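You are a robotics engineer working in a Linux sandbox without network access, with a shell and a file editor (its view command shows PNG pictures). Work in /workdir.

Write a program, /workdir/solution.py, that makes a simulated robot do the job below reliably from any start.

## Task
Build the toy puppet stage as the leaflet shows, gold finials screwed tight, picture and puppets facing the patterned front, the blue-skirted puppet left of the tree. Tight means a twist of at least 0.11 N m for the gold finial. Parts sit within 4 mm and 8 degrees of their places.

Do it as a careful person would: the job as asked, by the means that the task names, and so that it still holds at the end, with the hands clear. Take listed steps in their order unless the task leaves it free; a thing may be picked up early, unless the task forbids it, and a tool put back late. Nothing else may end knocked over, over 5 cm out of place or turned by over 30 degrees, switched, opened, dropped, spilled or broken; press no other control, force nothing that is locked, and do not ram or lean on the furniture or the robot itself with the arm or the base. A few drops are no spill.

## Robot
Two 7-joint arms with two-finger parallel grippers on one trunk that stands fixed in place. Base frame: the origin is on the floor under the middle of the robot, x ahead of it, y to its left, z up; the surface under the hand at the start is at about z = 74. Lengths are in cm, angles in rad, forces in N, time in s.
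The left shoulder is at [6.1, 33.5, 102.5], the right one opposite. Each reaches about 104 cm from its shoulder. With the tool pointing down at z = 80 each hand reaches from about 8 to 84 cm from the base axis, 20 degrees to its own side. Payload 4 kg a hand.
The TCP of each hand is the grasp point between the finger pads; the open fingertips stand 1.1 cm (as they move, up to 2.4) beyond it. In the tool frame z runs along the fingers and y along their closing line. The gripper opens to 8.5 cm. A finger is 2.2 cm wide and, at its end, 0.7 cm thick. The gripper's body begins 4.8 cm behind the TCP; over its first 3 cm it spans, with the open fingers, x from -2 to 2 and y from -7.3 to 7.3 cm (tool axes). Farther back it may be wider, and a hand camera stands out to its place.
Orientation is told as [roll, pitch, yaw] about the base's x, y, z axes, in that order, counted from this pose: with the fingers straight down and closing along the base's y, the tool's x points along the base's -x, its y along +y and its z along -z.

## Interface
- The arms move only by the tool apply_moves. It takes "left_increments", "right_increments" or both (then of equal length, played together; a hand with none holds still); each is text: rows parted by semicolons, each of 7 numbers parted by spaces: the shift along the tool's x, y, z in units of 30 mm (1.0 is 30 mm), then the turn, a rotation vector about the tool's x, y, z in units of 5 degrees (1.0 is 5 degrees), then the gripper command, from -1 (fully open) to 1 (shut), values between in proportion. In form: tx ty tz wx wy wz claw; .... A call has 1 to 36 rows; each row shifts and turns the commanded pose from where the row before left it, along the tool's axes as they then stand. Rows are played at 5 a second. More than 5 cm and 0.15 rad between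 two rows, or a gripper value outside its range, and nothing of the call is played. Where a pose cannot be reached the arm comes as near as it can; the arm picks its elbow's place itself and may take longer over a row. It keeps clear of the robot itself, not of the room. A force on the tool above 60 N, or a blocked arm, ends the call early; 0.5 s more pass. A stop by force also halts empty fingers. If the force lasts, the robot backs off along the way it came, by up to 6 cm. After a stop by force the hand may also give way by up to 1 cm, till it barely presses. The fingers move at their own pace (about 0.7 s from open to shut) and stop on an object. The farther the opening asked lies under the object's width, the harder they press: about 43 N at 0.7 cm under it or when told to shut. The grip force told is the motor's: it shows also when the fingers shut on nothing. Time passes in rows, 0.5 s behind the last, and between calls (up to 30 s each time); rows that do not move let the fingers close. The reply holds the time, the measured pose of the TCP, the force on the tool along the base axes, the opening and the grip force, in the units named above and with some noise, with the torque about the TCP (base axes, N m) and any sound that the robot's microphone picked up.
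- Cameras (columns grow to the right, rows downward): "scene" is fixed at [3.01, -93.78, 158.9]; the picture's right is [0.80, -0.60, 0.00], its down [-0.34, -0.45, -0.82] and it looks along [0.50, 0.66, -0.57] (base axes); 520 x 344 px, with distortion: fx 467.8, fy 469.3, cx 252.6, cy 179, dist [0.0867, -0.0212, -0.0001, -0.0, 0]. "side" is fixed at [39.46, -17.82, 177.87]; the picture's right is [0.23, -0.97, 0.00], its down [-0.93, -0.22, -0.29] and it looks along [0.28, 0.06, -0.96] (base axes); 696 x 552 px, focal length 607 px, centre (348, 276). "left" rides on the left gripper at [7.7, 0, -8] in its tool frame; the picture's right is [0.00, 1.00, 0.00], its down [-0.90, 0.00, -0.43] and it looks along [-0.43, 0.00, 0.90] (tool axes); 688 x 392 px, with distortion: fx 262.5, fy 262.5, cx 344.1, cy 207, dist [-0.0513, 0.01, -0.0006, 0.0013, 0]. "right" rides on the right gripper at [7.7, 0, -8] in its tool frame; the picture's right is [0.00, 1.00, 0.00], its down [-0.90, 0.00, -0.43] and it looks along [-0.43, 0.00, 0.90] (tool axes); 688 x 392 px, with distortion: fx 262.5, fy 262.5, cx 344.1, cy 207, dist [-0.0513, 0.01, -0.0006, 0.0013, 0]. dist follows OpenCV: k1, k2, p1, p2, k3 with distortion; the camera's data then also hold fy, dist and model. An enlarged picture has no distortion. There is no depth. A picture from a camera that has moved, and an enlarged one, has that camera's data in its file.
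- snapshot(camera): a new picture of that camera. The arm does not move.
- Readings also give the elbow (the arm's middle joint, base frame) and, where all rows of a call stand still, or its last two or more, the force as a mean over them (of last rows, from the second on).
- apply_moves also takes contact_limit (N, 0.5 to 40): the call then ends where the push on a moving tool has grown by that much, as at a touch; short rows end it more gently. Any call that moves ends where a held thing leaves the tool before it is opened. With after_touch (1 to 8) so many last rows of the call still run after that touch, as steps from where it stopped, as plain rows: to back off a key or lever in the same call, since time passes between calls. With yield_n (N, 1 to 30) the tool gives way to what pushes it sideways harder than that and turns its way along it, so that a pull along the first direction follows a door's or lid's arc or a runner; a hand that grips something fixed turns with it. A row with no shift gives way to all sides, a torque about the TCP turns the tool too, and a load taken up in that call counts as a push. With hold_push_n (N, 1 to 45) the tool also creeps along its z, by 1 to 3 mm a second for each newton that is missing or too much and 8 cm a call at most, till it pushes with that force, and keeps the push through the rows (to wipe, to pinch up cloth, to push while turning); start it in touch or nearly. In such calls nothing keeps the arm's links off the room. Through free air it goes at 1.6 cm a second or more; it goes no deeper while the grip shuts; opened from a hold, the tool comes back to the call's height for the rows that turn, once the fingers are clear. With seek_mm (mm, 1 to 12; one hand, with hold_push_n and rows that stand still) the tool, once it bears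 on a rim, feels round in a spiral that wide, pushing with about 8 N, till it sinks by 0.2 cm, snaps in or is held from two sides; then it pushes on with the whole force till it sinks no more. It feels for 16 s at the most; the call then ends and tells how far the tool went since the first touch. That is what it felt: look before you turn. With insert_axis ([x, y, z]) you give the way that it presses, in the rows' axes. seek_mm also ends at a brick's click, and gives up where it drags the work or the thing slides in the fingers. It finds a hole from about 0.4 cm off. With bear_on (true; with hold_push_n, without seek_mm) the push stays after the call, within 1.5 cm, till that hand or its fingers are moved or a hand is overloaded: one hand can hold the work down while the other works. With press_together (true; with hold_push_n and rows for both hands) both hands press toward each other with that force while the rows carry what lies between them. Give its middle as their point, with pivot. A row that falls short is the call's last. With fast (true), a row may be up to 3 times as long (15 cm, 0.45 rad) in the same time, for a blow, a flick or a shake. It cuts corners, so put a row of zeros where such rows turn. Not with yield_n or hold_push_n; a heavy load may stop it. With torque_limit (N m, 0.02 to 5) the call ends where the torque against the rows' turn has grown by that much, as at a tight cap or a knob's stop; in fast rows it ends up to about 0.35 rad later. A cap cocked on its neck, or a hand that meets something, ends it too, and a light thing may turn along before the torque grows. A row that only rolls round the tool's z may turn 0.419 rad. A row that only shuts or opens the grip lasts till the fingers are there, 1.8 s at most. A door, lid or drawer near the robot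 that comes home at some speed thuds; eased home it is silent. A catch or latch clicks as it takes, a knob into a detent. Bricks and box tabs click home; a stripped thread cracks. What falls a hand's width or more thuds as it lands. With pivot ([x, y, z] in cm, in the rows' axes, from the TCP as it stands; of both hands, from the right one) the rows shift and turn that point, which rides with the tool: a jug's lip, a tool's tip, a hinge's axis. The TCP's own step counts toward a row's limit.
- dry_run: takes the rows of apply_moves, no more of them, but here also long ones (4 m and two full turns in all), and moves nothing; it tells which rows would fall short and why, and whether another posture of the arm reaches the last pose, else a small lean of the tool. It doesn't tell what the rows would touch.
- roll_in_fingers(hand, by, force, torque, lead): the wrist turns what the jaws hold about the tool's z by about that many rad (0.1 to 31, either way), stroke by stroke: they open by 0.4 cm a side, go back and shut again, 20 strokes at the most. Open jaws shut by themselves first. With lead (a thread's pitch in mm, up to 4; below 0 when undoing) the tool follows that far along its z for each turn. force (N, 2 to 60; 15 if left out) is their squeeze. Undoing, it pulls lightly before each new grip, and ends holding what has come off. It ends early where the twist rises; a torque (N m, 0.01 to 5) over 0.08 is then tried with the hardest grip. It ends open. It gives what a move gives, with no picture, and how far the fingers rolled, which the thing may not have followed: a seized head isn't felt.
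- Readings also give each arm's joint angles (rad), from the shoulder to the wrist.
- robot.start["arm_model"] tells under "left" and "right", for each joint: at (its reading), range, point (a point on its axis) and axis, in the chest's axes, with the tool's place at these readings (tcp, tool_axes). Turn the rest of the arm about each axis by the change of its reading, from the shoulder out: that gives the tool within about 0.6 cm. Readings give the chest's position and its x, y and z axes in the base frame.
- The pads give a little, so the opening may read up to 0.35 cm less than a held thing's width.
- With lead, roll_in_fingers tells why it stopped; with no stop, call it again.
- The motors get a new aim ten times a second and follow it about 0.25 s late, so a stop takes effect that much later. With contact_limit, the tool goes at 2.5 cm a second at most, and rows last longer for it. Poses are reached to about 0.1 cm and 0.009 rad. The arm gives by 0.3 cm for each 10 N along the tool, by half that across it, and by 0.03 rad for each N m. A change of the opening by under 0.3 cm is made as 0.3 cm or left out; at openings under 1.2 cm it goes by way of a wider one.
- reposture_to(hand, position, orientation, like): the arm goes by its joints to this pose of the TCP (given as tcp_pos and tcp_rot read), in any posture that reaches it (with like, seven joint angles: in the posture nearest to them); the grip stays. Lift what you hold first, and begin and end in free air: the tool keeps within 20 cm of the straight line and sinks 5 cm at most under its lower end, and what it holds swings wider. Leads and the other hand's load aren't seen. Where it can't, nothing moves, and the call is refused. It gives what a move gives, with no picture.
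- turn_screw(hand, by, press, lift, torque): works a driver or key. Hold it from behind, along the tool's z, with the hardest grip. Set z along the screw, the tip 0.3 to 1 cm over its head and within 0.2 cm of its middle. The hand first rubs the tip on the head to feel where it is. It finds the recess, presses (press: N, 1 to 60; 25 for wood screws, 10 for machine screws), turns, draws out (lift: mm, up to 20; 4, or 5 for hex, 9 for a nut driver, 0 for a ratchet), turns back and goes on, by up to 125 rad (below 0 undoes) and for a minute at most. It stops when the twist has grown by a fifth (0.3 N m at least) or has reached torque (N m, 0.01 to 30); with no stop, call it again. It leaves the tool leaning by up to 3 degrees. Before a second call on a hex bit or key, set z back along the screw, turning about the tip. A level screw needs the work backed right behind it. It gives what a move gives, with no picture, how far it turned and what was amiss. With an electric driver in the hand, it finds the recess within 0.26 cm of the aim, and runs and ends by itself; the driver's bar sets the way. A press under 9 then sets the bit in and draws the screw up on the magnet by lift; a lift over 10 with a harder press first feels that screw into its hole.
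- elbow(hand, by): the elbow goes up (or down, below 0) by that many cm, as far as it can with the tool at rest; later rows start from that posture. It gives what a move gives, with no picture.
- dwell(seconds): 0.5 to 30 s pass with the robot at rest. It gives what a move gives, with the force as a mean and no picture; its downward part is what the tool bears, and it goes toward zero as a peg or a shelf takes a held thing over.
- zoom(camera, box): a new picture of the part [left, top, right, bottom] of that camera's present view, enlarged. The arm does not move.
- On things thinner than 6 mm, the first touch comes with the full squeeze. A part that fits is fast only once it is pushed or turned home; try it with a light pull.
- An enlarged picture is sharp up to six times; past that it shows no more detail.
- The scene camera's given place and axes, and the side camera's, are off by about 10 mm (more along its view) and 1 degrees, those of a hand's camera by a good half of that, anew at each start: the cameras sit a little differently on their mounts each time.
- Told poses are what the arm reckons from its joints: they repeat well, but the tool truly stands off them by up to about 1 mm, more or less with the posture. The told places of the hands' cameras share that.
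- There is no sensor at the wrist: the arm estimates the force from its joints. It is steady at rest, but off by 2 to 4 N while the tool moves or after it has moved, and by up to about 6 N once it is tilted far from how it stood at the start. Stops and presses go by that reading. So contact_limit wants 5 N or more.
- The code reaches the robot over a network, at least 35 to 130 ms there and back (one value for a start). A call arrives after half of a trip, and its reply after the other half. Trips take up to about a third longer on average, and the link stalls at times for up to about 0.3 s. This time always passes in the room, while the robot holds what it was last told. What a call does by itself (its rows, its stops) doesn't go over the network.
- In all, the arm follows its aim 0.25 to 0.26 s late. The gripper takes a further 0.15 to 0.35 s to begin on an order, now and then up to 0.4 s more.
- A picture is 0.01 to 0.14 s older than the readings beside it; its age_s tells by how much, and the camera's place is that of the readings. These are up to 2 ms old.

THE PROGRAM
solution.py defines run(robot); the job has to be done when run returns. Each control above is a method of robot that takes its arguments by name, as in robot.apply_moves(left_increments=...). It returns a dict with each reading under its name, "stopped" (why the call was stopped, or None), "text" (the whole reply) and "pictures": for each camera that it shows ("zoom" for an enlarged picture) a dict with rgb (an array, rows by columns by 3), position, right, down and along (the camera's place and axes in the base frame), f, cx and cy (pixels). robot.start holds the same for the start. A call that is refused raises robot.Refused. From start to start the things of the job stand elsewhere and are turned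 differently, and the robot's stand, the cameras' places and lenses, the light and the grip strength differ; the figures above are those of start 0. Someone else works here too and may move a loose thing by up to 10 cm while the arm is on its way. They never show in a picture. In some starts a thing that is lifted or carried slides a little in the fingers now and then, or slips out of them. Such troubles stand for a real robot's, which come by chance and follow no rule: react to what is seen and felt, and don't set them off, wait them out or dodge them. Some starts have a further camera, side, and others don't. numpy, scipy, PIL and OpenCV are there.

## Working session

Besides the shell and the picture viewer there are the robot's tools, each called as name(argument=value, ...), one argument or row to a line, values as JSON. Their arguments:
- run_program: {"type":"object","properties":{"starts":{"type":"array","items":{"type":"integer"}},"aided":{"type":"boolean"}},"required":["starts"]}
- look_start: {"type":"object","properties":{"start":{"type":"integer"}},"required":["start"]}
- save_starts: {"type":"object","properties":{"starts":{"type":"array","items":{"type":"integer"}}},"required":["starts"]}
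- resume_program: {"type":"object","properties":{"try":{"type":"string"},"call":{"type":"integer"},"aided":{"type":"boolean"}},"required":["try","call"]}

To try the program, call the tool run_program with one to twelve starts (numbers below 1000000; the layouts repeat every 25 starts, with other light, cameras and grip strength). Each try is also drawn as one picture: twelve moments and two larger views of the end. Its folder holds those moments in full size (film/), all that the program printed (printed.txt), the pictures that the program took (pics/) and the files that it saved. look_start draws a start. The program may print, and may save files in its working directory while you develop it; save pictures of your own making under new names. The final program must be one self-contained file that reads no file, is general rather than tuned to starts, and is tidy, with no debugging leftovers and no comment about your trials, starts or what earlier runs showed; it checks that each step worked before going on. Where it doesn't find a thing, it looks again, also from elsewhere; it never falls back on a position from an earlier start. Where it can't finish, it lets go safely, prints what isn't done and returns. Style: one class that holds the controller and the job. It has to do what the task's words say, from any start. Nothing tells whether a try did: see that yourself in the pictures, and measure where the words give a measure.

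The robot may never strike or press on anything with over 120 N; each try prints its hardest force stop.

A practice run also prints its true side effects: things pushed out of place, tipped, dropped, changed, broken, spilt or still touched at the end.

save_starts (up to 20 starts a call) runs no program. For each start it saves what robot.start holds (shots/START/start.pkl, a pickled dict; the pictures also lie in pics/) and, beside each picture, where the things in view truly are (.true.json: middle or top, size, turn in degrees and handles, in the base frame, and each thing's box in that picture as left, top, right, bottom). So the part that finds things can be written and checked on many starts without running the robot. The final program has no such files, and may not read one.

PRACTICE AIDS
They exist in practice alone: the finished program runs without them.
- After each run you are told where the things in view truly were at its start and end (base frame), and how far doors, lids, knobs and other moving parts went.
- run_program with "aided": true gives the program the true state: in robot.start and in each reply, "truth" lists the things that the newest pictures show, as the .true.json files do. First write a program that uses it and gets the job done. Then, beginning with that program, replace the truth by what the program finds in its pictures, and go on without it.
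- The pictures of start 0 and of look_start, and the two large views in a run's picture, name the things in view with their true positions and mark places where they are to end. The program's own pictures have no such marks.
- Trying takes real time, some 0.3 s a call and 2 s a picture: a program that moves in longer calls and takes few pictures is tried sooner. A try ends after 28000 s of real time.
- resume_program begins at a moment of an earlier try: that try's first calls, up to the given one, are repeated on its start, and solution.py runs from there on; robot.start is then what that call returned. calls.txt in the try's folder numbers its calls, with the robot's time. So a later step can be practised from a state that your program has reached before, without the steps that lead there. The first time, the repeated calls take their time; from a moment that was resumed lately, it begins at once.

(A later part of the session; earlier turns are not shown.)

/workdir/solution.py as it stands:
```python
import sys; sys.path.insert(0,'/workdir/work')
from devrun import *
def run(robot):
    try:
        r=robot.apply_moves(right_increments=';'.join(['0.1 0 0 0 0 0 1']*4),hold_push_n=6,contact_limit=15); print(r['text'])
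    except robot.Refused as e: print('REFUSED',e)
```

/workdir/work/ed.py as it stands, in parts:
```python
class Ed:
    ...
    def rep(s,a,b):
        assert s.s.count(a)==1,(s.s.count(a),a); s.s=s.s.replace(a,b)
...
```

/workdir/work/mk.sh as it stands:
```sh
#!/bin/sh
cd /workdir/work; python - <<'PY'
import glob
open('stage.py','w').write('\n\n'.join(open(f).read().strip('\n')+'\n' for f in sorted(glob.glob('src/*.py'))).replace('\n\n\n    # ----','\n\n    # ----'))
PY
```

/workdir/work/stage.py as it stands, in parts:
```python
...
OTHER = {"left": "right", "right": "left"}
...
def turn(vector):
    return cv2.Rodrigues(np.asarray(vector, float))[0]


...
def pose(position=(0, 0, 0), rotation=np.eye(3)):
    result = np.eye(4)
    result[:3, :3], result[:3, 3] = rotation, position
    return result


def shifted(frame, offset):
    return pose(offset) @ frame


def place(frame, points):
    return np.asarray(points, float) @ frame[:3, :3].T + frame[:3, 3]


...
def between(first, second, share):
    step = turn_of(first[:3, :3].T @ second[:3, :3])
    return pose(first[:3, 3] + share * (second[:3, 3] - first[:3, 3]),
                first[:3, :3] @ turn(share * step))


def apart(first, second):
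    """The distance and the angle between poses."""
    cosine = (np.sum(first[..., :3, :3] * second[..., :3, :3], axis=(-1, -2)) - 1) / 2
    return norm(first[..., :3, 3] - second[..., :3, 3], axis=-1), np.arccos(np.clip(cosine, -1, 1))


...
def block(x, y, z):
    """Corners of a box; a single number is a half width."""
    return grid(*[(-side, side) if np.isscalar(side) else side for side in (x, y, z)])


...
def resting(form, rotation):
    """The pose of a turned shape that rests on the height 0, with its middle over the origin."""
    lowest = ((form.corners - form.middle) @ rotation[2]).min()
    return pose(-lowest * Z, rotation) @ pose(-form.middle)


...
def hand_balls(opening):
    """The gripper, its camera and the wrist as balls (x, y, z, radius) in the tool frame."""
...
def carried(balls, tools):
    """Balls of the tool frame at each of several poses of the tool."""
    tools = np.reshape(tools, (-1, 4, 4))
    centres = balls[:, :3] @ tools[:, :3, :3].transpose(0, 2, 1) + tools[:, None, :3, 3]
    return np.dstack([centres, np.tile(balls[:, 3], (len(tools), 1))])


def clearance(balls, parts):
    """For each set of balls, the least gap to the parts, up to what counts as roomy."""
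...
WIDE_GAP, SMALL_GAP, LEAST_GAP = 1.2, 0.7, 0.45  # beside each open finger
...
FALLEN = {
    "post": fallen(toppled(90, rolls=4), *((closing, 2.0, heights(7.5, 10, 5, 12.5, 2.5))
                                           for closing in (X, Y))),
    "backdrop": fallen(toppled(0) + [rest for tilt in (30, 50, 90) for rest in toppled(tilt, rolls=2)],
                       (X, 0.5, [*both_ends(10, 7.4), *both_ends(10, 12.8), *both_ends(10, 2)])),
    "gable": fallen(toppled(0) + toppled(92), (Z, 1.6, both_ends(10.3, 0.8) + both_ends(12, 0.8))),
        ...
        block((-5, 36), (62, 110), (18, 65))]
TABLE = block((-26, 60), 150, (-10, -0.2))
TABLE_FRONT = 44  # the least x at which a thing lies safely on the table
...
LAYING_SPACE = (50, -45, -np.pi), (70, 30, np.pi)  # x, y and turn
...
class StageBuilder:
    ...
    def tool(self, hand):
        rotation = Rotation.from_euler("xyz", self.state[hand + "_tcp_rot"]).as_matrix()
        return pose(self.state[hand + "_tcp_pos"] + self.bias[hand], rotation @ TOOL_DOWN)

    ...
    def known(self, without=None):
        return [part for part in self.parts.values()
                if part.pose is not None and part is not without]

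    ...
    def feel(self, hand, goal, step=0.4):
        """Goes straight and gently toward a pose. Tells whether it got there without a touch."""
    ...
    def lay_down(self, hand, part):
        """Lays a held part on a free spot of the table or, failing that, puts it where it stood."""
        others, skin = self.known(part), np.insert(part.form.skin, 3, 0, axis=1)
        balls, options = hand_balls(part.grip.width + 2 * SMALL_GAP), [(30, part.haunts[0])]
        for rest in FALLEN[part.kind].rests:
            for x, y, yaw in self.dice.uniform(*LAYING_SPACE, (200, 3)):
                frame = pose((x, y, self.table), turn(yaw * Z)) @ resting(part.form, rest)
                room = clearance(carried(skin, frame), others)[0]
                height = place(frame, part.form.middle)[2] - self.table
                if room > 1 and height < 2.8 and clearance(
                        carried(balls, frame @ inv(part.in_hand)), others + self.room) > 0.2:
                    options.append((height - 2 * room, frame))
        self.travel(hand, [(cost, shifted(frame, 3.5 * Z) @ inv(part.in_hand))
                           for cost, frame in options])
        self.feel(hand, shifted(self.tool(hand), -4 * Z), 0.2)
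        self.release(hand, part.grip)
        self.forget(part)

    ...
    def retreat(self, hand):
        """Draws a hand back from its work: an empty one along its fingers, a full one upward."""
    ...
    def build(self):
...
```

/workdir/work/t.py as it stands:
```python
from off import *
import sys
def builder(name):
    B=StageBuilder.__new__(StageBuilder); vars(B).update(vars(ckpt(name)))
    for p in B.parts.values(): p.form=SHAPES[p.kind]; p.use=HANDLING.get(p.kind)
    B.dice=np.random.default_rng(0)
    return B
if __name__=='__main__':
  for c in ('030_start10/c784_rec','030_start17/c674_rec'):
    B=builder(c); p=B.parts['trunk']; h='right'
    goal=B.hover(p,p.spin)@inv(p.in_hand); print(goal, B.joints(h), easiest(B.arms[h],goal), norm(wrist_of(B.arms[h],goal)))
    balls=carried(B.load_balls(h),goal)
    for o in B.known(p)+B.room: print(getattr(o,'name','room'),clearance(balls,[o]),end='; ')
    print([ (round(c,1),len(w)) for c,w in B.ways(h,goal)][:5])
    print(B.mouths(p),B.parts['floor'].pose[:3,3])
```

```bash
cd /workdir/work; export OMP_NUM_THREADS=1 OPENBLAS_NUM_THREADS=1
cat > lay.py <<'EOF'
from mock import *
class Lay(Mock):
    def enter(s,hand,part):
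        if not getattr(part,'laid',0):
            part.laid=1; t=time.process_time(); old=part.haunts[0]
            s.retreat(hand); keep=s.forget; s.forget=lambda p:None
            try:
                s.lay_down(hand,part); print('  laid',part.name,hand,place(part.pose,part.form.middle).round(1),'tilt %.0f'%np.degrees(np.arccos(np.clip(part.pose[2,2],-1,1))),'home' if apart(old,part.pose)[0]<1 else '','%.1fs'%(time.process_time()-t),flush=True)
            finally: s.forget=keep
            part.pose=shifted(part.pose,.5*Z); part.fallen=apart(old,part.pose)[0]>1
            if not part.fallen: part.pose=old
            raise RuntimeError('again')
        super().enter(hand,part)
for n in eval(sys.argv[1]):
    m=Lay(n); m.build(); print(n,sum(p.done for p in m.parts.values()),flush=True)
EOF
(timeout 400 python lay.py "[3]" > o1.txt 2>&1 &) ; timeout 250 python exa.py 051 3 0 trestle; timeout 150 python exa.py 051 3 1 trestle; cat o1.txt
```

```text
051_start730 367 right trestle d 1.9 tilt 90 was 0.1 -> FOUND 0.09 t89 | 0.1 t89 1.18/0.76/84X | 0.1 t89 1.16/0.76/84X | 0.2 t78 0.77/0.48/80X 8s
051_start730 483 right trestle d 2.8 tilt 90 was 0.1 -> FOUND 0.05 t89 | 0.1 t89 1.26/0.78/99X | 0.1 t89 1.25/0.77/99X | 0.3 t88 0.83/0.52/98X 7s
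051_start731 541 left trestle  d 0.1 tilt 90 was 0.1 -> FOUND 0.13 t91 | 0.1 t91 1.20/0.71/116X | 0.1 t91 1.20/0.71/116X | 1.6 t87 0.58/0.41/121X 8s
051_start734 310 right trestle d 0.1 tilt 0 was False -> FOUND 0.23 t0 | 0.2 t0 1.36/0.77/93X | 0.2 t0 1.36/0.77/93X | 0.2 t12 0.99/0.49/87X 9s
051_start734 385 right trestle d 1.1 tilt 90 was 0.2 -> FOUND 0.18 t90 | 0.2 t90 1.38/0.80/112X | 0.2 t90 1.38/0.80/112X | 1.4 t90 0.73/0.48/113X 8s
051_start737 432 left trestle  d 2.1 tilt 0 was False -> FOUND 0.24 t0 | 0.2 t0 1.44/0.78/113X | 0.2 t0 1.44/0.78/113X | 0.6 t180 0.80/0.47/104X 9s
051_start737 453 left trestle  d 2.2 tilt 0 was False -> FOUND 0.17 t0 | 0.2 t0 1.45/0.78/107X | 0.2 t0 1.45/0.78/107X | 0.6 t180 0.82/0.49/96X 9s
051_start738 616 right trestle d 2.2 tilt 28 was False -> FOUND 0.19 t28 | 0.2 t28 1.19/0.72/101X | 0.2 t28 1.18/0.72/101X | 0.1 t149 0.58/0.40/90X 12s
051_start740 323 right trestle d 1.6 tilt 0 was False -> FOUND 0.23 t0 | 0.2 t0 1.18/0.74/110X | 0.2 t0 1.18/0.74/110X | 0.1 t10 0.79/0.42/109X 11s
051_start740 368 right trestle d 1.9 tilt 0 was False -> FOUND 0.23 t0 | 0.2 t0 1.16/0.73/109X | 0.2 t0 1.16/0.73/109X | 0.9 t2 0.69/0.38/101X 10s
051_start740 419 right trestle d 1.5 tilt 0 was False -> FOUND 0.28 t0 | 0.3 t0 1.23/0.76/113X | 0.3 t0 1.23/0.76/113X | 1.1 t90 0.49/0.30/98X 9s
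051_start740 472 right trestle d 2.1 tilt 0 was 0.3 -> FOUND 0.33 t1 | 0.3 t1 1.31/0.77/86X | 0.3 t1 1.31/0.77/86X | 0.2 t4 0.80/0.47/82X 8s
051_start741 392 left trestle  d 0.9 tilt 0 was 0.2 -> FOUND 0.13 t0 | 0.1 t0 1.49/0.80/99X | 0.1 t0 1.49/0.80/99X | 0.6 t1 0.67/0.42/107X 9s
051_start730 448 right trestle d 0.2 tilt 90 was 0.1 -> FOUND 0.09 t89 | 0.1 t89 1.20/0.76/98X | 0.1 t89 1.21/0.76/98X | 0.5 t87 0.72/0.49/92X 8s
051_start731 499 left trestle  d 0.1 tilt 90 was 0.3 -> FOUND 0.26 t91 | 0.3 t91 1.15/0.71/121X | 0.3 t91 1.17/0.71/121X | 1.1 t95 0.55/0.28/110X 8s
051_start733 647 left trestle  d 2.3 tilt 0 was 0.2 -> FOUND 0.16 t0 | 0.2 t0 1.09/0.72/95X | 0.2 t0 1.09/0.72/95X | 0.4 t1 0.75/0.44/95X 9s
051_start734 327 right trestle d 0.5 tilt 0 was 0.2 -> FOUND 0.21 t0 | 0.2 t0 1.40/0.79/96X | 0.2 t0 1.40/0.79/96X | 0.3 t14 0.84/0.47/98X 9s
051_start736 439 left trestle  d 0.5 tilt 90 was 0.2 -> FOUND 0.16 t90 | 0.2 t90 1.01/0.72/108X | 0.2 t90 1.00/0.72/108X | 0.6 t90 0.82/0.60/98X 13s
051_start737 442 left trestle  d 0.2 tilt 0 was False -> FOUND 0.27 t0 | 0.3 t0 1.39/0.79/106X | 0.3 t0 1.39/0.79/106X | 0.2 t178 0.71/0.39/92X 9s
051_start737 494 left trestle  d 0.1 tilt 0 was 0.6 -> FOUND 0.18 t0 | 0.2 t0 1.39/0.78/108X | 0.2 t0 1.39/0.78/108X | 0.6 t180 0.83/0.50/107X 9s
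051_start738 622 right trestle d 2.0 tilt 90 was 0.2 -> FOUND 0.19 t90 | 0.2 t90 1.33/0.79/127X | 0.2 t90 1.33/0.79/127X | 0.7 t89 0.75/0.48/116 9s
051_start740 339 right trestle d 1.4 tilt 0 was False -> FOUND 0.24 t0 | 0.2 t0 1.27/0.75/114X | 0.2 t0 1.27/0.75/114X | 1.2 t91 0.58/0.36/111X 10s
051_start740 378 right trestle d 2.0 tilt 0 was False -> FOUND 0.27 t0 | 0.3 t0 1.31/0.78/93X | 0.3 t0 1.31/0.78/93X | 1.2 t169 0.70/0.37/87X 9s
051_start740 444 right trestle d 1.4 tilt 0 was False -> FOUND 0.24 t0 | 0.2 t0 1.26/0.75/115X | 0.2 t0 1.26/0.75/115X | 0.4 t1 0.64/0.38/116X 10s
051_start740 526 right trestle d 0.2 tilt 90 was 0.2 -> FOUND 0.22 t89 | 0.2 t89 1.27/0.77/124X | 0.2 t89 1.28/0.77/124X | 1.3 t93 0.59/0.41/125 8s
051_start741 447 left trestle  d 0.2 tilt 90 was 0.1 -> FOUND 0.12 t90 | 0.1 t90 1.46/0.81/129X | 0.1 t90 1.46/0.82/129X | 0.8 t92 0.83/0.51/114X 8s
  laid right post left [82.8 19.3 83.7] tilt 0 home 1.3s
   TROUBLE again enter<install<persist
  laid left post left [80.1 28.9 83.7] tilt 0 home 0.9s
   TROUBLE again enter<install<persist
  laid backdrop right [ 73.3 -47.   81.3] tilt 0 home 1.0s
   TROUBLE again enter<install<persist
  laid gable right [50.4  2.8 76.2] tilt 0  0.6s
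   TROUBLE again enter<install<persist
  laid right finial right [ 54.4 -44.   75. ] tilt 0  0.7s
   TROUBLE again enter<install<persist
  laid left finial left [60.7 24.8 74.9] tilt 0  0.7s
   TROUBLE again enter<install<persist
  laid right trestle left [51.4 16.1 75.7] tilt 90  1.1s
   TROUBLE again enter<install<persist
  laid left trestle left [50.6 19.4 75.7] tilt 90  1.1s
   TROUBLE again enter<install<persist
  laid trunk right [ 50.4 -20.1  74.9] tilt 0  1.7s
   TROUBLE again enter<install<persist
  laid tree right [ 62.5 -38.2  79.5] tilt 0 home 0.4s
   TROUBLE again enter<install<persist
  laid blue puppet right [ 62.8 -55.2  79.2] tilt 0 home 2.2s
   TROUBLE again enter<install<persist
  laid red puppet right [51.7 24.4 75. ] tilt 93  1.9s
   TROUBLE again enter<install<persist
   TROUBLE the right hand has no clear way travel<reach_for<grasp<grasp<pick<install
   TROUBLE the right hand has no clear way travel<reach_for<grasp<grasp<pick<install
   TROUBLE the right hand has no clear way travel<reach_for<grasp<grasp<pick<install
   TROUBLE the right hand has no clear way travel<reach_for<grasp<grasp<pick<install
   TROUBLE the right hand has no clear way travel<reach_for<grasp<grasp<pick<install
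   TROUBLE the right hand has no clear way travel<reach_for<grasp<grasp<pick<install
3 11
```

```bash
cd /workdir/work; export OMP_NUM_THREADS=1 OPENBLAS_NUM_THREADS=1
cat > lay2.py <<'EOF'
from mock import *
class Lay(Mock):
    def enter(s,hand,part):
        if not getattr(part,'laid',0):
            part.laid=1; t=time.process_time(); old=part.haunts[0]
            s.retreat(hand); keep=s.forget; s.forget=lambda p:None
            try:
                s.lay_down(hand,part); print('  laid',part.name,hand,place(part.pose,part.form.middle).round(1),'tilt %.0f'%np.degrees(np.arccos(np.clip(part.pose[2,2],-1,1))),'home' if apart(old,part.pose)[0]<1 else '','%.1fs'%(time.process_time()-t),flush=True)
            finally: s.forget=keep
            part.pose=shifted(part.pose,.5*Z); part.fallen=apart(old,part.pose)[0]>1
            if not part.fallen: part.pose=old
            raise RuntimeError('again')
        super().enter(hand,part)
    def travel(s,hand,goals,then=(),*a,**k):
        try: return super().travel(hand,goals,then,*a,**k)
        except RuntimeError:
            pickle.dump((s,hand,goals,then),open('/tmp/stuck.pkl','wb')); print('stuck',hand,goals[0][1].round(2),s.tool(OTHER[hand])[:3,3].round(1)); raise SystemExit
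if __name__=='__main__':
  for n in eval(sys.argv[1]):
    m=Lay(n); m.build(); print(n,sum(p.done for p in m.parts.values()),flush=True)
EOF
timeout 400 python lay2.py "[3]" | tail -8
```

```text
  laid blue puppet right [ 62.8 -55.2  79.2] tilt 0 home 2.0s
   TROUBLE again enter<install<persist
  laid red puppet right [51.7 24.4 75. ] tilt 93  1.8s
   TROUBLE again enter<install<persist
stuck right [[-0.05 -0.15  0.99 38.08]
 [ 0.01 -0.99 -0.15 26.53]
 [ 1.   -0.    0.05 74.74]
 [ 0.    0.    0.    1.  ]] [ 47.6  15.  114.4]
```

```bash
cd /workdir/work; export OMP_NUM_THREADS=1 OPENBLAS_NUM_THREADS=1
python - <<'PY'
from ed import Ed
with Ed('src/e_plan.py') as e:
    e.rep("TABLE = block((-26, 60), 150, (-10, -0.2))","TABLE = block((-45, 60), 150, (-10, -0.2))")
with Ed('src/f_job.py') as e:
    e.rep('''                frame = pose((x, y, self.table), turn(yaw * Z)) @ resting(part.form, rest)
                room = clearance(carried(skin, frame), others)[0]
                height = place(frame, part.form.middle)[2] - self.table
                if room > 1 and height < 2.8 and clearance(
                        carried(balls, frame @ inv(part.in_hand)), others + self.room) > 0.2:
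                    options.append((height - 2 * room, frame))
''','''                frame = pose((x, y, self.table + 0.8), turn(yaw * Z)) @ resting(part.form, rest)
                room = min(clearance(carried(skin, frame), others),
                           4 * clearance(carried(balls, frame @ inv(part.in_hand)), others + self.room))
                height = place(frame, part.form.middle)[2] - self.table
                if room > 0 and height < 3.6:
                    options.append((height - 2 * room, frame))
''')
    e.rep("self.feel(hand, shifted(self.tool(hand), -4 * Z), 0.2)","self.feel(hand, shifted(self.tool(hand), -4.5 * Z), 0.2)")
PY
python - <<'PY'
from ed import Ed
with Ed('src/f_job.py') as e:
    e.between('''        others, skin = self.known(part), np.insert(part.form.skin, 3, 0, axis=1)
        balls, options''','''        self.travel(hand, [(cost, shifted(frame, 3.5 * Z)''','''        others, skin = self.known(part), np.insert(part.form.skin, 3, 0, axis=1)
        balls = carried(hand_balls(part.grip.width + 2 * SMALL_GAP), inv(part.in_hand))[0]
        options = [(30, part.haunts[0])]
        for rest in FALLEN[part.kind].rests:
            for x, y, yaw in self.dice.uniform(*LAYING_SPACE, (200, 3)):
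                frame = pose((x, y, self.table + 0.8), turn(yaw * Z)) @ resting(part.form, rest)
                height = place(frame, part.form.middle)[2] - self.table
                room = clearance(carried(skin, frame), others)[0]
                if (height < 3.6 and room > 1
                        and clearance(carried(balls, frame), others + self.room)[0] > 0):
                    options.append((height - 2 * room, frame))
''')
PY
sh mk.sh; awk 'length>104' stage.py
(timeout 500 python lay.py "[5]" > o1.txt 2>&1; timeout 300 python mock.py "[1,8,12]" >> o1.txt 2>&1 ) & timeout 200 python mock.py "[0,2,4,6,10,14,16]"; wait; cat o1.txt | grep -v again
```

```text
0 sim 1124 s, calls 429 pics 280 cpu 25 strain 2.6 elbows 6 reps 0 12  
2 sim 1145 s, calls 423 pics 275 cpu 25 strain 2.6 elbows 10 reps 2 12  
4 sim 1188 s, calls 429 pics 275 cpu 26 strain 2.5 elbows 10 reps 3 12  
6 sim 1443 s, calls 427 pics 284 cpu 28 strain 2.5 elbows 10 reps 21 12  
10 sim 1181 s, calls 429 pics 277 cpu 29 strain 3.3 elbows 19 reps 0 12  
14 sim 1175 s, calls 429 pics 280 cpu 27 strain 2.5 elbows 7 reps 3 12  
16 sim 1125 s, calls 427 pics 275 cpu 27 strain 3.3 elbows 8 reps 0 12  
  laid right post left [54.8 20.7 74.8] tilt 90  1.3s
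  laid left post left [51.4 19.7 74.8] tilt 90  0.8s
  laid backdrop right [ 68.3 -44.5  80.8] tilt 0  1.3s
  laid gable right [50.4  2.8 76.5] tilt 0  0.7s
  laid right finial right [ 51.1 -17.1  75.2] tilt 0  0.6s
  laid left finial left [60.7 24.8 75.2] tilt 0  0.6s
  laid right trestle left [51.4 16.1 76. ] tilt 90  1.2s
  laid left trestle left [71.5 24.5 76.5] tilt 0  1.1s
  laid trunk right [52.9 -1.4 75.2] tilt 0  1.7s
  laid tree right [ 59.9 -33.4  79. ] tilt 0  0.5s
  laid blue puppet right [ 56.1 -49.9  78.7] tilt 0  1.8s
  laid red puppet right [ 58.  -41.6  78.7] tilt 0  1.4s
   TROUBLE the right hand has no clear way travel<reach_for<grasp<grasp<pick<install
5 12
1 sim 1366 s, calls 432 pics 286 cpu 30 strain 3.4 elbows 14 reps 13 12  
8 sim 1327 s, calls 428 pics 276 cpu 30 strain 2.7 elbows 7 reps 13 12  
12 sim 1124 s, calls 426 pics 279 cpu 25 strain 3.3 elbows 7 reps 0 12  
```

```bash
cd /workdir/work; export OMP_NUM_THREADS=1 OPENBLAS_NUM_THREADS=1; sh mk.sh && cp stage.py ../solution.py; rm -rf src_053; cp -r src src_053; (nohup nice -n 15 python mock.py "[3,5,7,9,11,13,15,17,18,19,20,21,22,23,24]" > m0.txt 2>&1 &); wc -l ../solution.py
```

```text
2371 ../solution.py
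```

run_program(
  starts=[800,801,802,803,804,805,806,807,808,809,810,811],
)

```text
start 800: the program ran to its end; ended at 1278 s after 903 calls; force stops 0; side effects: none; picture: runs/053_start800/film.png
truly, at the start (base frame, cm): stage floor middle [67.5, -11.0, 75.2], turned -99.0 degrees; grooved stage post middle [82.1, 26.4, 84.2], turned -86.0 degrees; black trestle middle [72.1, 25.8, 77.4], turned -86.0 degrees; grooved stage post middle [82.7, 16.4, 84.2], turned 94.0 degrees; black trestle middle [72.7, 15.8, 77.4], turned -86.0 degrees; painted backdrop middle [73.1, -47.1, 81.8], turned -101.0 degrees; carved gable middle [54.9, -4.1, 76.7], turned -99.0 degrees; green banana trunk middle [49.6, -32.6, 75.4], turned -107.0 degrees; blue-skirted little puppet middle [61.1, -52.9, 79.7], turned -101.0 degrees; leaf-shaped tree middle [64.4, -36.2, 80.0], turned -101.0 degrees; red-faced little puppet middle [62.6, -44.5, 79.7], turned -101.0 degrees; gold finial middle [54.9, 29.1, 75.5], turned -133.0 degrees; gold finial middle [60.1, 14.7, 75.5], turned -102.0 degrees; figure holder middle [67.2, -45.9, 75.1], turned -101.0 degrees
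truly, at the end (base frame, cm): stage floor middle [67.6, -10.9, 75.2], turned -99.0 degrees; grooved stage post middle [73.7, 0.7, 84.4], turned -103.0 degrees; black trestle middle [65.3, -1.2, 77.6], turned -99.0 degrees; grooved stage post middle [69.7, -23.9, 84.4], turned 77.0 degrees; black trestle middle [62.4, -19.4, 77.6], turned -99.0 degrees; painted backdrop middle [71.7, -11.6, 83.8], turned -99.0 degrees; carved gable middle [71.7, -11.6, 94.1], turned -99.0 degrees; green banana trunk middle [63.9, -10.3, 79.7], turned -99.0 degrees; blue-skirted little puppet middle [64.9, -4.7, 84.6], turned -102.0 degrees; leaf-shaped tree middle [63.9, -10.2, 84.9], turned -99.0 degrees; red-faced little puppet middle [62.9, -15.8, 84.6], turned -101.0 degrees; gold finial middle [73.7, 0.8, 94.4], turned -118.0 degrees; gold finial middle [69.7, -24.0, 94.4], turned -153.0 degrees; figure holder middle [67.2, -45.9, 75.1], turned -101.0 degrees
The stage is built.

start 801: the program ran to its end; ended at 1358 s after 967 calls; force stops 0; side effects: none; picture: runs/053_start801/film.png
truly, at the start (base frame, cm): stage floor middle [67.5, -11.0, 75.2], turned -99.0 degrees; grooved stage post middle [83.2, 17.2, 84.2], turned -119.0 degrees; black trestle middle [74.4, 22.1, 77.4], turned -119.0 degrees; grooved stage post middle [78.3, 8.5, 84.2], turned 61.0 degrees; black trestle middle [69.6, 13.4, 77.4], turned -119.0 degrees; painted backdrop middle [68.0, -43.5, 81.8], turned -92.0 degrees; carved gable middle [56.1, -4.7, 76.7], turned -106.0 degrees; green banana trunk middle [47.4, -32.0, 75.4], turned -102.0 degrees; blue-skirted little puppet middle [57.0, -51.1, 79.7], turned -92.0 degrees; leaf-shaped tree middle [57.7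, -34.1, 80.0], turned -92.0 degrees; red-faced little puppet middle [57.3, -42.6, 79.7], turned -92.0 degrees; gold finial middle [67.6, 27.5, 75.5], turned -78.0 degrees; gold finial middle [56.5, 21.8, 75.5], turned -81.0 degrees; post holder middle [75.9, 15.5, 75.1], turned -119.0 degrees; figure holder middle [62.0, -43.3, 75.1], turned -92.0 degrees
truly, at the end (base frame, cm): stage floor middle [67.6, -11.0, 75.2], turned -99.0 degrees; grooved stage post middle [73.8, 0.7, 84.5], turned -103.0 degrees; black trestle middle [65.4, -1.2, 77.6], turned -99.0 degrees; grooved stage post middle [69.7, -23.9, 84.5], turned 77.0 degrees; black trestle middle [62.4, -19.4, 77.6], turned -99.0 degrees; painted backdrop middle [71.8, -11.7, 83.8], turned -99.0 degrees; carved gable middle [71.7, -11.6, 94.1], turned -100.0 degrees; green banana trunk middle [63.9, -10.2, 79.7], turned -99.0 degrees; blue-skirted little puppet middle [64.9, -4.7, 84.6], turned -100.0 degrees; leaf-shaped tree middle [64.0, -10.2, 84.9], turned -100.0 degrees; red-faced little puppet middle [63.0, -15.8, 84.6], turned -102.0 degrees; gold finial middle [73.8, 0.7, 94.4], turned -141.0 degrees; gold finial middle [69.7, -24.0, 94.4], turned 110.0 degrees; figure holder middle [62.0, -43.3, 75.1], turned -92.0 degrees
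truly, parts that move: desk fan vanes turns from 0 (shut) to 180 (open) degrees: 0 at the start, 0 to 0 on the way, 0 at the end
the right finial is not where it was
The stage is built.

start 802: the program ran to its end; ended at 1242 s after 923 calls; force stops 0; side effects: none; picture: runs/053_start802/film.png
truly, at the start (base frame, cm): stage floor middle [67.5, -11.0, 75.2], turned -99.0 degrees; grooved stage post middle [82.8, 21.0, 84.2], turned -104.0 degrees; black trestle middle [73.1, 23.5, 77.4], turned -104.0 degrees; grooved stage post middle [80.3, 11.3, 84.2], turned 76.0 degrees; black trestle middle [70.7, 13.8, 77.4], turned -104.0 degrees; painted backdrop middle [70.7, -47.9, 81.8], turned -102.0 degrees; carved gable middle [52.7, -5.1, 76.7], turned -99.0 degrees; green banana trunk middle [47.5, -32.6, 75.4], turned -107.0 degrees; blue-skirted little puppet middle [58.6, -53.5, 79.7], turned -102.0 degrees; leaf-shaped tree middle [62.1, -36.8, 80.0], turned -102.0 degrees; red-faced little puppet middle [60.3, -45.1, 79.7], turned -102.0 degrees; gold finial middle [61.9, 26.4, 75.5], turned -77.0 degrees; gold finial middle [54.9, 23.7, 75.5], turned -93.0 degrees; figure holder middle [64.8, -46.6, 75.1], turned -102.0 degrees; post holder middle [76.3, 17.5, 75.1], turned -104.0 degrees
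truly, at the end (base frame, cm): stage floor middle [67.6, -11.0, 75.2], turned -99.0 degrees; grooved stage post middle [73.7, 0.6, 84.5], turned -103.0 degrees; black trestle middle [65.3, -1.3, 77.6], turned -99.0 degrees; grooved stage post middle [69.7, -24.0, 84.4], turned 77.0 degrees; black trestle middle [62.3, -19.5, 77.6], turned -99.0 degrees; painted backdrop middle [71.7, -11.7, 83.8], turned -99.0 degrees; carved gable middle [71.7, -11.7, 94.1], turned -99.0 degrees; green banana trunk middle [63.8, -10.3, 79.7], turned -99.0 degrees; blue-skirted little puppet middle [64.8, -4.8, 84.6], turned -101.0 degrees; leaf-shaped tree middle [63.8, -10.3, 84.9], turned -99.0 degrees; red-faced little puppet middle [62.9, -15.9, 84.6], turned -101.0 degrees; gold finial middle [73.7, 0.7, 94.4], turned -134.0 degrees; gold finial middle [69.7, -24.1, 94.4], turned -154.0 degrees; figure holder middle [64.8, -46.6, 75.1], turned -102.0 degrees
The stage is built.

start 803: the program ran to its end; ended at 1294 s after 907 calls; force stops 0; side effects: none; picture: runs/053_start803/film.png
truly, at the start (base frame, cm): stage floor middle [67.5, -11.0, 75.2], turned -99.0 degrees; grooved stage post middle [80.1, 28.9, 84.2], turned -74.0 degrees; black trestle middle [70.4, 26.1, 77.4], turned -74.0 degrees; grooved stage post middle [82.8, 19.3, 84.2], turned 106.0 degrees; black trestle middle [73.2, 16.5, 77.4], turned -74.0 degrees; painted backdrop middle [73.3, -47.1, 81.8], turned -89.0 degrees; carved gable middle [59.6, 0.3, 76.7], turned -117.0 degrees; green banana trunk middle [48.4, -30.2, 75.4], turned -100.0 degrees; blue-skirted little puppet middle [62.8, -55.2, 79.7], turned -89.0 degrees; leaf-shaped tree middle [62.5, -38.2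, 80.0], turned -89.0 degrees; red-faced little puppet middle [62.6, -46.7, 79.7], turned -89.0 degrees; gold finial middle [57.1, 13.1, 75.5], turned -127.0 degrees; gold finial middle [55.3, 25.4, 75.5], turned -66.0 degrees; figure holder middle [67.4, -47.1, 75.1], turned -89.0 degrees
truly, at the end (base frame, cm): stage floor middle [67.6, -10.9, 75.2], turned -99.0 degrees; grooved stage post middle [73.7, 0.7, 84.4], turned -104.0 degrees; black trestle middle [65.3, -1.2, 77.6], turned -99.0 degrees; grooved stage post middle [69.7, -24.0, 84.4], turned 77.0 degrees; black trestle middle [62.3, -19.4, 77.6], turned -99.0 degrees; painted backdrop middle [71.7, -11.7, 83.8], turned -99.0 degrees; carved gable middle [71.7, -11.6, 94.1], turned -99.0 degrees; green banana trunk middle [63.8, -10.2, 79.7], turned -99.0 degrees; blue-skirted little puppet middle [64.9, -4.7, 84.6], turned -100.0 degrees; leaf-shaped tree middle [63.8, -10.2, 84.9], turned -99.0 degrees; red-faced little puppet middle [62.9, -15.8, 84.6], turned -102.0 degrees; gold finial middle [69.7, -24.1, 94.4], turned 36.0 degrees; gold finial middle [73.8, 0.8, 94.4], turned -104.0 degrees; figure holder middle [67.3, -47.1, 75.1], turned -89.0 degrees; post holder middle [76.1, 22.6, 75.1], turned -74.0 degrees
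The stage is built.

start 804: the program ran to its end; ended at 1314 s after 910 calls; force stops 0; side effects: none; picture: runs/053_start804/film.png
truly, at the start (base frame, cm): stage floor middle [67.5, -11.0, 75.2], turned -99.0 degrees; grooved stage post middle [82.9, 22.1, 84.2], turned -81.0 degrees; black trestle middle [73.0, 20.5, 77.4], turned -81.0 degrees; grooved stage post middle [84.5, 12.2, 84.2], turned 99.0 degrees; black trestle middle [74.7, 10.6, 77.4], turned -81.0 degrees; painted backdrop middle [67.7, -46.8, 81.8], turned -86.0 degrees; carved gable middle [54.7, -2.7, 76.7], turned -119.0 degrees; green banana trunk middle [47.4, -32.0, 75.4], turned -102.0 degrees; blue-skirted little puppet middle [57.6, -55.5, 79.7], turned -86.0 degrees; leaf-shaped tree middle [56.4, -38.5, 80.0], turned -86.0 degrees; red-faced little puppet middle [57.0, -47.0, 79.7], turned -86.0 degrees; gold finial middle [69.2, 28.8, 75.5], turned -122.0 degrees; gold finial middle [53.2, 16.4, 75.5], turned -124.0 degrees; figure holder middle [61.8, -47.2, 75.1], turned -86.0 degrees
truly, at the end (base frame, cm): stage floor middle [67.5, -11.0, 75.2], turned -99.0 degrees; grooved stage post middle [73.7, 0.6, 84.5], turned -103.0 degrees; black trestle middle [65.3, -1.3, 77.6], turned -99.0 degrees; grooved stage post middle [69.6, -24.0, 84.5], turned 77.0 degrees; black trestle middle [62.3, -19.5, 77.6], turned -99.0 degrees; painted backdrop middle [71.7, -11.7, 83.8], turned -99.0 degrees; carved gable middle [71.7, -11.7, 94.1], turned -99.0 degrees; green banana trunk middle [63.7, -10.4, 79.7], turned -99.0 degrees; blue-skirted little puppet middle [64.7, -4.9, 84.6], turned -99.0 degrees; leaf-shaped tree middle [63.7, -10.4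, 84.9], turned -100.0 degrees; red-faced little puppet middle [62.8, -15.9, 84.6], turned -101.0 degrees; gold finial middle [73.7, 0.7, 94.4], turned -146.0 degrees; gold finial middle [69.6, -24.1, 94.4], turned 55.0 degrees; figure holder middle [61.8, -47.2, 75.1], turned -86.0 degrees
The stage is built.

start 805: the program ran to its end; ended at 1351 s after 952 calls; force stops 0; side effects: none; picture: runs/053_start805/film.png
truly, at the start (base frame, cm): stage floor middle [67.5, -11.0, 75.2], turned -99.0 degrees; grooved stage post middle [80.5, 20.1, 84.2], turned -116.0 degrees; black trestle middle [71.5, 24.5, 77.4], turned -116.0 degrees; grooved stage post middle [76.1, 11.1, 84.2], turned 64.0 degrees; black trestle middle [67.1, 15.5, 77.4], turned -116.0 degrees; painted backdrop middle [68.3, -44.6, 81.8], turned -103.0 degrees; carved gable middle [53.4, -4.9, 76.7], turned -98.0 degrees; green banana trunk middle [47.4, -32.0, 75.4], turned -102.0 degrees; blue-skirted little puppet middle [56.2, -50.0, 79.7], turned -103.0 degrees; leaf-shaped tree middle [60.0, -33.4, 80.0], turned -103.0 degrees; red-faced little puppet middle [58.0, -41.7, 79.7], turned -103.0 degrees; gold finial middle [57.7, 30.2, 75.5], turned -91.0 degrees; gold finial middle [51.8, 13.7, 75.5], turned -66.0 degrees; figure holder middle [62.5, -43.2, 75.1], turned -103.0 degrees; post holder middle [73.4, 18.0, 75.1], turned -116.0 degrees
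truly, at the end (base frame, cm): stage floor middle [67.6, -11.0, 75.2], turned -99.0 degrees; grooved stage post middle [73.8, 0.6, 84.5], turned -103.0 degrees; black trestle middle [65.4, -1.4, 77.6], turned -99.0 degrees; grooved stage post middle [69.7, -24.0, 84.5], turned 77.0 degrees; black trestle middle [62.4, -19.5, 77.6], turned -99.0 degrees; painted backdrop middle [71.7, -11.7, 83.8], turned -99.0 degrees; carved gable middle [71.7, -11.7, 94.1], turned -99.0 degrees; green banana trunk middle [63.9, -10.4, 79.7], turned -99.0 degrees; blue-skirted little puppet middle [65.0, -4.9, 84.6], turned -100.0 degrees; leaf-shaped tree middle [64.0, -10.4, 84.9], turned -99.0 degrees; red-faced little puppet middle [63.0, -15.9, 84.6], turned -101.0 degrees; gold finial middle [73.8, 0.7, 94.4], turned -78.0 degrees; gold finial middle [69.7, -24.1, 94.4], turned 140.0 degrees; figure holder middle [62.5, -43.2, 75.1], turned -103.0 degrees; post holder middle [73.3, 18.0, 75.1], turned -116.0 degrees
The stage is built.

start 806: the program ran to its end; ended at 1263 s after 908 calls; force stops 0; side effects: none; picture: runs/053_start806/film.png
truly, at the start (base frame, cm): stage floor middle [67.5, -11.0, 75.2], turned -99.0 degrees; grooved stage post middle [75.1, 16.8, 84.2], turned -124.0 degrees; black trestle middle [66.9, 22.5, 77.4], turned -124.0 degrees; grooved stage post middle [69.5, 8.6, 84.2], turned 56.0 degrees; black trestle middle [61.2, 14.2, 77.4], turned -124.0 degrees; painted backdrop middle [70.6, -47.9, 81.8], turned -92.0 degrees; carved gable middle [56.6, -6.8, 76.7], turned -101.0 degrees; green banana trunk middle [48.7, -32.3, 75.4], turned -107.0 degrees; blue-skirted little puppet middle [59.7, -55.5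, 79.7], turned -92.0 degrees; leaf-shaped tree middle [60.2, -38.5, 80.0], turned -92.0 degrees; red-faced little puppet middle [59.9, -47.0, 79.7], turned -92.0 degrees; gold finial middle [56.6, 31.2, 75.5], turned -85.0 degrees; gold finial middle [55.2, 23.2, 75.5], turned -67.0 degrees; post holder middle [67.8, 15.8, 75.1], turned -124.0 degrees; figure holder middle [64.7, -47.7, 75.1], turned -92.0 degrees
truly, at the end (base frame, cm): stage floor middle [67.5, -11.0, 75.2], turned -100.0 degrees; grooved stage post middle [73.7, 0.6, 84.4], turned -103.0 degrees; black trestle middle [65.3, -1.4, 77.6], turned -100.0 degrees; grooved stage post middle [69.6, -24.0, 84.4], turned 77.0 degrees; black trestle middle [62.2, -19.5, 77.6], turned -100.0 degrees; painted backdrop middle [71.7, -11.8, 83.8], turned -99.0 degrees; carved gable middle [71.7, -11.7, 94.1], turned -100.0 degrees; green banana trunk middle [63.8, -10.4, 79.7], turned -99.0 degrees; blue-skirted little puppet middle [64.8, -4.8, 84.6], turned -100.0 degrees; leaf-shaped tree middle [63.8, -10.4, 84.9], turned -99.0 degrees; red-faced little puppet middle [62.9, -15.9, 84.6], turned -101.0 degrees; gold finial middle [73.8, 0.7, 94.4], turned -141.0 degrees; gold finial middle [69.6, -24.1, 94.4], turned -39.0 degrees; figure holder middle [64.7, -47.7, 75.1], turned -92.0 degrees; post holder middle [67.8, 15.8, 75.1], turned -124.0 degrees
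The stage is built.

start 807: the program ran to its end; ended at 1523 s after 1025 calls; force stops 0; side effects: none; picture: runs/053_start807/film.png
truly, at the start (base frame, cm): stage floor middle [67.5, -11.0, 75.2], turned -99.0 degrees; grooved stage post middle [80.2, 21.0, 84.2], turned -93.0 degrees; black trestle middle [70.2, 21.4, 77.4], turned -93.0 degrees; grooved stage post middle [79.7, 11.0, 84.2], turned 87.0 degrees; black trestle middle [69.7, 11.4, 77.4], turned -93.0 degrees; painted backdrop middle [71.6, -44.4, 81.8], turned -77.0 degrees; carved gable middle [55.4, -4.9, 76.7], turned -102.0 degrees; green banana trunk middle [47.6, -29.6, 75.4], turned -104.0 degrees; blue-skirted little puppet middle [63.0, -54.6, 79.7], turned -77.0 degrees; leaf-shaped tree middle [59.1, -38.1, 80.0], turned -77.0 degrees; red-faced little puppet middle [61.0, -46.4, 79.7], turned -77.0 degrees; gold finial middle [63.4, 30.7, 75.5], turned -80.0 degrees; gold finial middle [59.3, 24.1, 75.5], turned -92.0 degrees; post holder middle [74.4, 16.2, 75.1], turned -93.0 degrees; figure holder middle [65.8, -45.8, 75.1], turned -77.0 degrees
truly, at the end (base frame, cm): stage floor middle [67.6, -11.0, 75.2], turned -99.0 degrees; grooved stage post middle [73.7, 0.7, 84.4], turned -103.0 degrees; black trestle middle [65.3, -1.2, 77.6], turned -99.0 degrees; grooved stage post middle [69.7, -24.0, 84.4], turned 77.0 degrees; black trestle middle [62.4, -19.5, 77.6], turned -99.0 degrees; painted backdrop middle [71.7, -11.6, 83.8], turned -99.0 degrees; carved gable middle [71.7, -11.7, 94.1], turned -99.0 degrees; green banana trunk middle [63.9, -10.3, 79.7], turned -99.0 degrees; blue-skirted little puppet middle [64.9, -4.7, 84.6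], turned -100.0 degrees; leaf-shaped tree middle [63.9, -10.2, 84.9], turned -100.0 degrees; red-faced little puppet middle [63.0, -15.8, 84.6], turned -101.0 degrees; gold finial middle [73.8, 0.8, 94.4], turned -9.0 degrees; gold finial middle [69.7, -24.1, 94.4], turned -155.0 degrees; figure holder middle [65.8, -45.8, 75.1], turned -77.0 degrees
the left hand has no clear way
the left hand has no clear way
the left hand has no clear way
the left finial has to be taken afresh
The stage is built.

start 808: the program ran to its end; ended at 1251 s after 896 calls; force stops 0; side effects: none; picture: runs/053_start808/film.png
truly, at the start (base frame, cm): stage floor middle [67.5, -11.0, 75.2], turned -99.0 degrees; grooved stage post middle [78.5, 23.2, 84.2], turned -65.0 degrees; black trestle middle [69.4, 19.0, 77.4], turned -65.0 degrees; grooved stage post middle [82.6, 14.1, 84.2], turned 115.0 degrees; black trestle middle [73.5, 9.9, 77.4], turned -65.0 degrees; painted backdrop middle [67.2, -39.4, 81.8], turned -99.0 degrees; carved gable middle [55.0, -4.4, 76.7], turned -118.0 degrees; green banana trunk middle [47.4, -32.0, 75.4], turned -102.0 degrees; blue-skirted little puppet middle [55.5, -45.7, 79.7], turned -99.0 degrees; leaf-shaped tree middle [57.9, -28.9, 80.0], turned -99.0 degrees; red-faced little puppet middle [56.6, -37.3, 79.7], turned -99.0 degrees; gold finial middle [64.0, 31.4, 75.5], turned -87.0 degrees; gold finial middle [61.9, 25.0, 75.5], turned -109.0 degrees; figure holder middle [61.3, -38.5, 75.1], turned -99.0 degrees
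truly, at the end (base frame, cm): stage floor middle [67.5, -11.0, 75.2], turned -99.0 degrees; grooved stage post middle [73.7, 0.6, 84.5], turned -103.0 degrees; black trestle middle [65.3, -1.3, 77.6], turned -99.0 degrees; grooved stage post middle [69.7, -24.0, 84.4], turned 77.0 degrees; black trestle middle [62.3, -19.5, 77.6], turned -99.0 degrees; painted backdrop middle [71.7, -11.7, 83.8], turned -99.0 degrees; carved gable middle [71.7, -11.7, 94.1], turned -99.0 degrees; green banana trunk middle [63.9, -10.3, 79.7], turned -99.0 degrees; blue-skirted little puppet middle [64.9, -4.8, 84.6], turned -99.0 degrees; leaf-shaped tree middle [63.9, -10.3, 84.9], turned -99.0 degrees; red-faced little puppet middle [62.9, -15.9, 84.6], turned -102.0 degrees; gold finial middle [73.7, 0.7, 94.4], turned 162.0 degrees; gold finial middle [69.7, -24.1, 94.4], turned -150.0 degrees; figure holder middle [61.3, -38.5, 75.1], turned -99.0 degrees
truly, parts that move: desk fan vanes turns from 0 (shut) to 180 (open) degrees: 0 at the start, 0 to 0 on the way, 0 at the end
The stage is built.

start 809: the program ran to its end; ended at 1315 s after 886 calls; force stops 0; side effects: none; picture: runs/053_start809/film.png
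truly, at the start (base frame, cm): stage floor middle [67.5, -11.0, 75.2], turned -99.0 degrees; grooved stage post middle [82.6, 22.0, 84.2], turned -79.0 degrees; black trestle middle [72.8, 20.1, 77.4], turned -79.0 degrees; grooved stage post middle [84.5, 12.2, 84.2], turned 101.0 degrees; black trestle middle [74.7, 10.3, 77.4], turned -79.0 degrees; painted backdrop middle [71.7, -46.7, 81.8], turned -81.0 degrees; carved gable middle [56.3, -6.6, 76.7], turned -85.0 degrees; green banana trunk middle [48.1, -30.0, 75.4], turned -106.0 degrees; blue-skirted little puppet middle [62.4, -56.2, 79.7], turned -81.0 degrees; leaf-shaped tree middle [59.8, -39.4, 80.0], turned -81.0 degrees; red-faced little puppet middle [61.0, -47.8, 79.7], turned -81.0 degrees; gold finial middle [70.2, 29.8, 75.5], turned -115.0 degrees; gold finial middle [54.3, 17.4, 75.5], turned -132.0 degrees; figure holder middle [65.8, -47.6, 75.1], turned -81.0 degrees
truly, at the end (base frame, cm): stage floor middle [67.6, -11.0, 75.2], turned -99.0 degrees; grooved stage post middle [73.7, 0.6, 84.4], turned -104.0 degrees; black trestle middle [65.3, -1.3, 77.6], turned -99.0 degrees; grooved stage post middle [69.7, -24.0, 84.4], turned 77.0 degrees; black trestle middle [62.3, -19.5, 77.6], turned -99.0 degrees; painted backdrop middle [71.7, -11.7, 83.8], turned -99.0 degrees; carved gable middle [71.7, -11.7, 94.1], turned -99.0 degrees; green banana trunk middle [63.8, -10.4, 79.7], turned -99.0 degrees; blue-skirted little puppet middle [64.8, -4.8, 84.6], turned -100.0 degrees; leaf-shaped tree middle [63.8, -10.4, 84.9], turned -99.0 degrees; red-faced little puppet middle [62.9, -15.9, 84.6], turned -100.0 degrees; gold finial middle [73.8, 0.7, 94.4], turned 174.0 degrees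; gold finial middle [69.6, -24.1, 94.4], turned -21.0 degrees; figure holder middle [65.8, -47.6, 75.1], turned -81.0 degrees
The stage is built.

start 810: the program ran to its end; ended at 1311 s after 914 calls; force stops 0; side effects: none; picture: runs/053_start810/film.png
truly, at the start (base frame, cm): stage floor middle [67.5, -11.0, 75.2], turned -99.0 degrees; grooved stage post middle [83.7, 20.2, 84.2], turned -130.0 degrees; black trestle middle [76.1, 26.7, 77.4], turned -130.0 degrees; grooved stage post middle [77.3, 12.6, 84.2], turned 50.0 degrees; black trestle middle [69.7, 19.0, 77.4], turned -130.0 degrees; painted backdrop middle [70.8, -46.7, 81.8], turned -81.0 degrees; carved gable middle [55.7, -4.1, 76.7], turned -97.0 degrees; green banana trunk middle [47.4, -32.0, 75.4], turned -102.0 degrees; blue-skirted little puppet middle [61.5, -56.2, 79.7], turned -81.0 degrees; leaf-shaped tree middle [58.8, -39.4, 80.0], turned -81.0 degrees; red-faced little puppet middle [60.1, -47.8, 79.7], turned -81.0 degrees; gold finial middle [59.7, 27.2, 75.5], turned -129.0 degrees; gold finial middle [55.4, 19.8, 75.5], turned -94.0 degrees; figure holder middle [64.9, -47.6, 75.1], turned -81.0 degrees
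truly, at the end (base frame, cm): stage floor middle [67.6, -11.0, 75.2], turned -99.0 degrees; grooved stage post middle [73.7, 0.7, 84.5], turned -103.0 degrees; black trestle middle [65.3, -1.3, 77.6], turned -99.0 degrees; grooved stage post middle [69.7, -23.9, 84.5], turned 77.0 degrees; black trestle middle [62.3, -19.5, 77.6], turned -99.0 degrees; painted backdrop middle [71.7, -11.6, 83.8], turned -99.0 degrees; carved gable middle [71.7, -11.6, 94.1], turned -99.0 degrees; green banana trunk middle [63.8, -10.3, 79.7], turned -100.0 degrees; blue-skirted little puppet middle [64.8, -4.7, 84.6], turned -100.0 degrees; leaf-shaped tree middle [63.8, -10.3, 84.9], turned -99.0 degrees; red-faced little puppet middle [62.8, -15.8, 84.6], turned -100.0 degrees; gold finial middle [73.7, 0.7, 94.4], turned -123.0 degrees; gold finial middle [69.7, -24.0, 94.4], turned -72.0 degrees; figure holder middle [64.9, -47.6, 75.1], turned -81.0 degrees
The stage is built.

start 811: the program ran to its end; ended at 1339 s after 998 calls; force stops 0; side effects: none; picture: runs/053_start811/film.png
truly, at the start (base frame, cm): stage floor middle [67.5, -11.0, 75.2], turned -99.0 degrees; grooved stage post middle [85.2, 23.4, 84.2], turned -109.0 degrees; black trestle middle [75.8, 26.7, 77.4], turned -109.0 degrees; grooved stage post middle [81.9, 13.9, 84.2], turned 71.0 degrees; black trestle middle [72.5, 17.2, 77.4], turned -109.0 degrees; painted backdrop middle [73.6, -44.9, 81.8], turned -83.0 degrees; carved gable middle [54.2, 0.1, 76.7], turned -97.0 degrees; green banana trunk middle [47.1, -31.3, 75.4], turned -101.0 degrees; blue-skirted little puppet middle [64.1, -54.2, 79.7], turned -83.0 degrees; leaf-shaped tree middle [61.8, -37.4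, 80.0], turned -83.0 degrees; red-faced little puppet middle [62.9, -45.8, 79.7], turned -83.0 degrees; gold finial middle [68.0, 29.8, 75.5], turned -135.0 degrees; gold finial middle [63.6, 13.5, 75.5], turned -77.0 degrees; figure holder middle [67.7, -45.7, 75.1], turned -83.0 degrees
truly, at the end (base frame, cm): stage floor middle [67.6, -11.0, 75.2], turned -99.0 degrees; grooved stage post middle [73.8, 0.7, 84.4], turned -103.0 degrees; black trestle middle [65.3, -1.2, 77.6], turned -99.0 degrees; grooved stage post middle [69.7, -24.0, 84.4], turned 77.0 degrees; black trestle middle [62.3, -19.5, 77.6], turned -100.0 degrees; painted backdrop middle [71.7, -11.6, 83.8], turned -99.0 degrees; carved gable middle [71.7, -11.6, 94.1], turned -99.0 degrees; green banana trunk middle [63.8, -10.3, 79.7], turned -99.0 degrees; blue-skirted little puppet middle [64.8, -4.7, 84.6], turned -100.0 degrees; leaf-shaped tree middle [63.9, -10.3, 84.9], turned -99.0 degrees; red-faced little puppet middle [62.9, -15.8, 84.6], turned -99.0 degrees; gold finial middle [73.8, 0.8, 94.4], turned 162.0 degrees; gold finial middle [69.6, -24.1, 94.4], turned -103.0 degrees; figure holder middle [67.7, -45.7, 75.1], turned -83.0 degrees; post holder middle [78.4, 20.5, 75.1], turned -109.0 degrees
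The stage is built.
```

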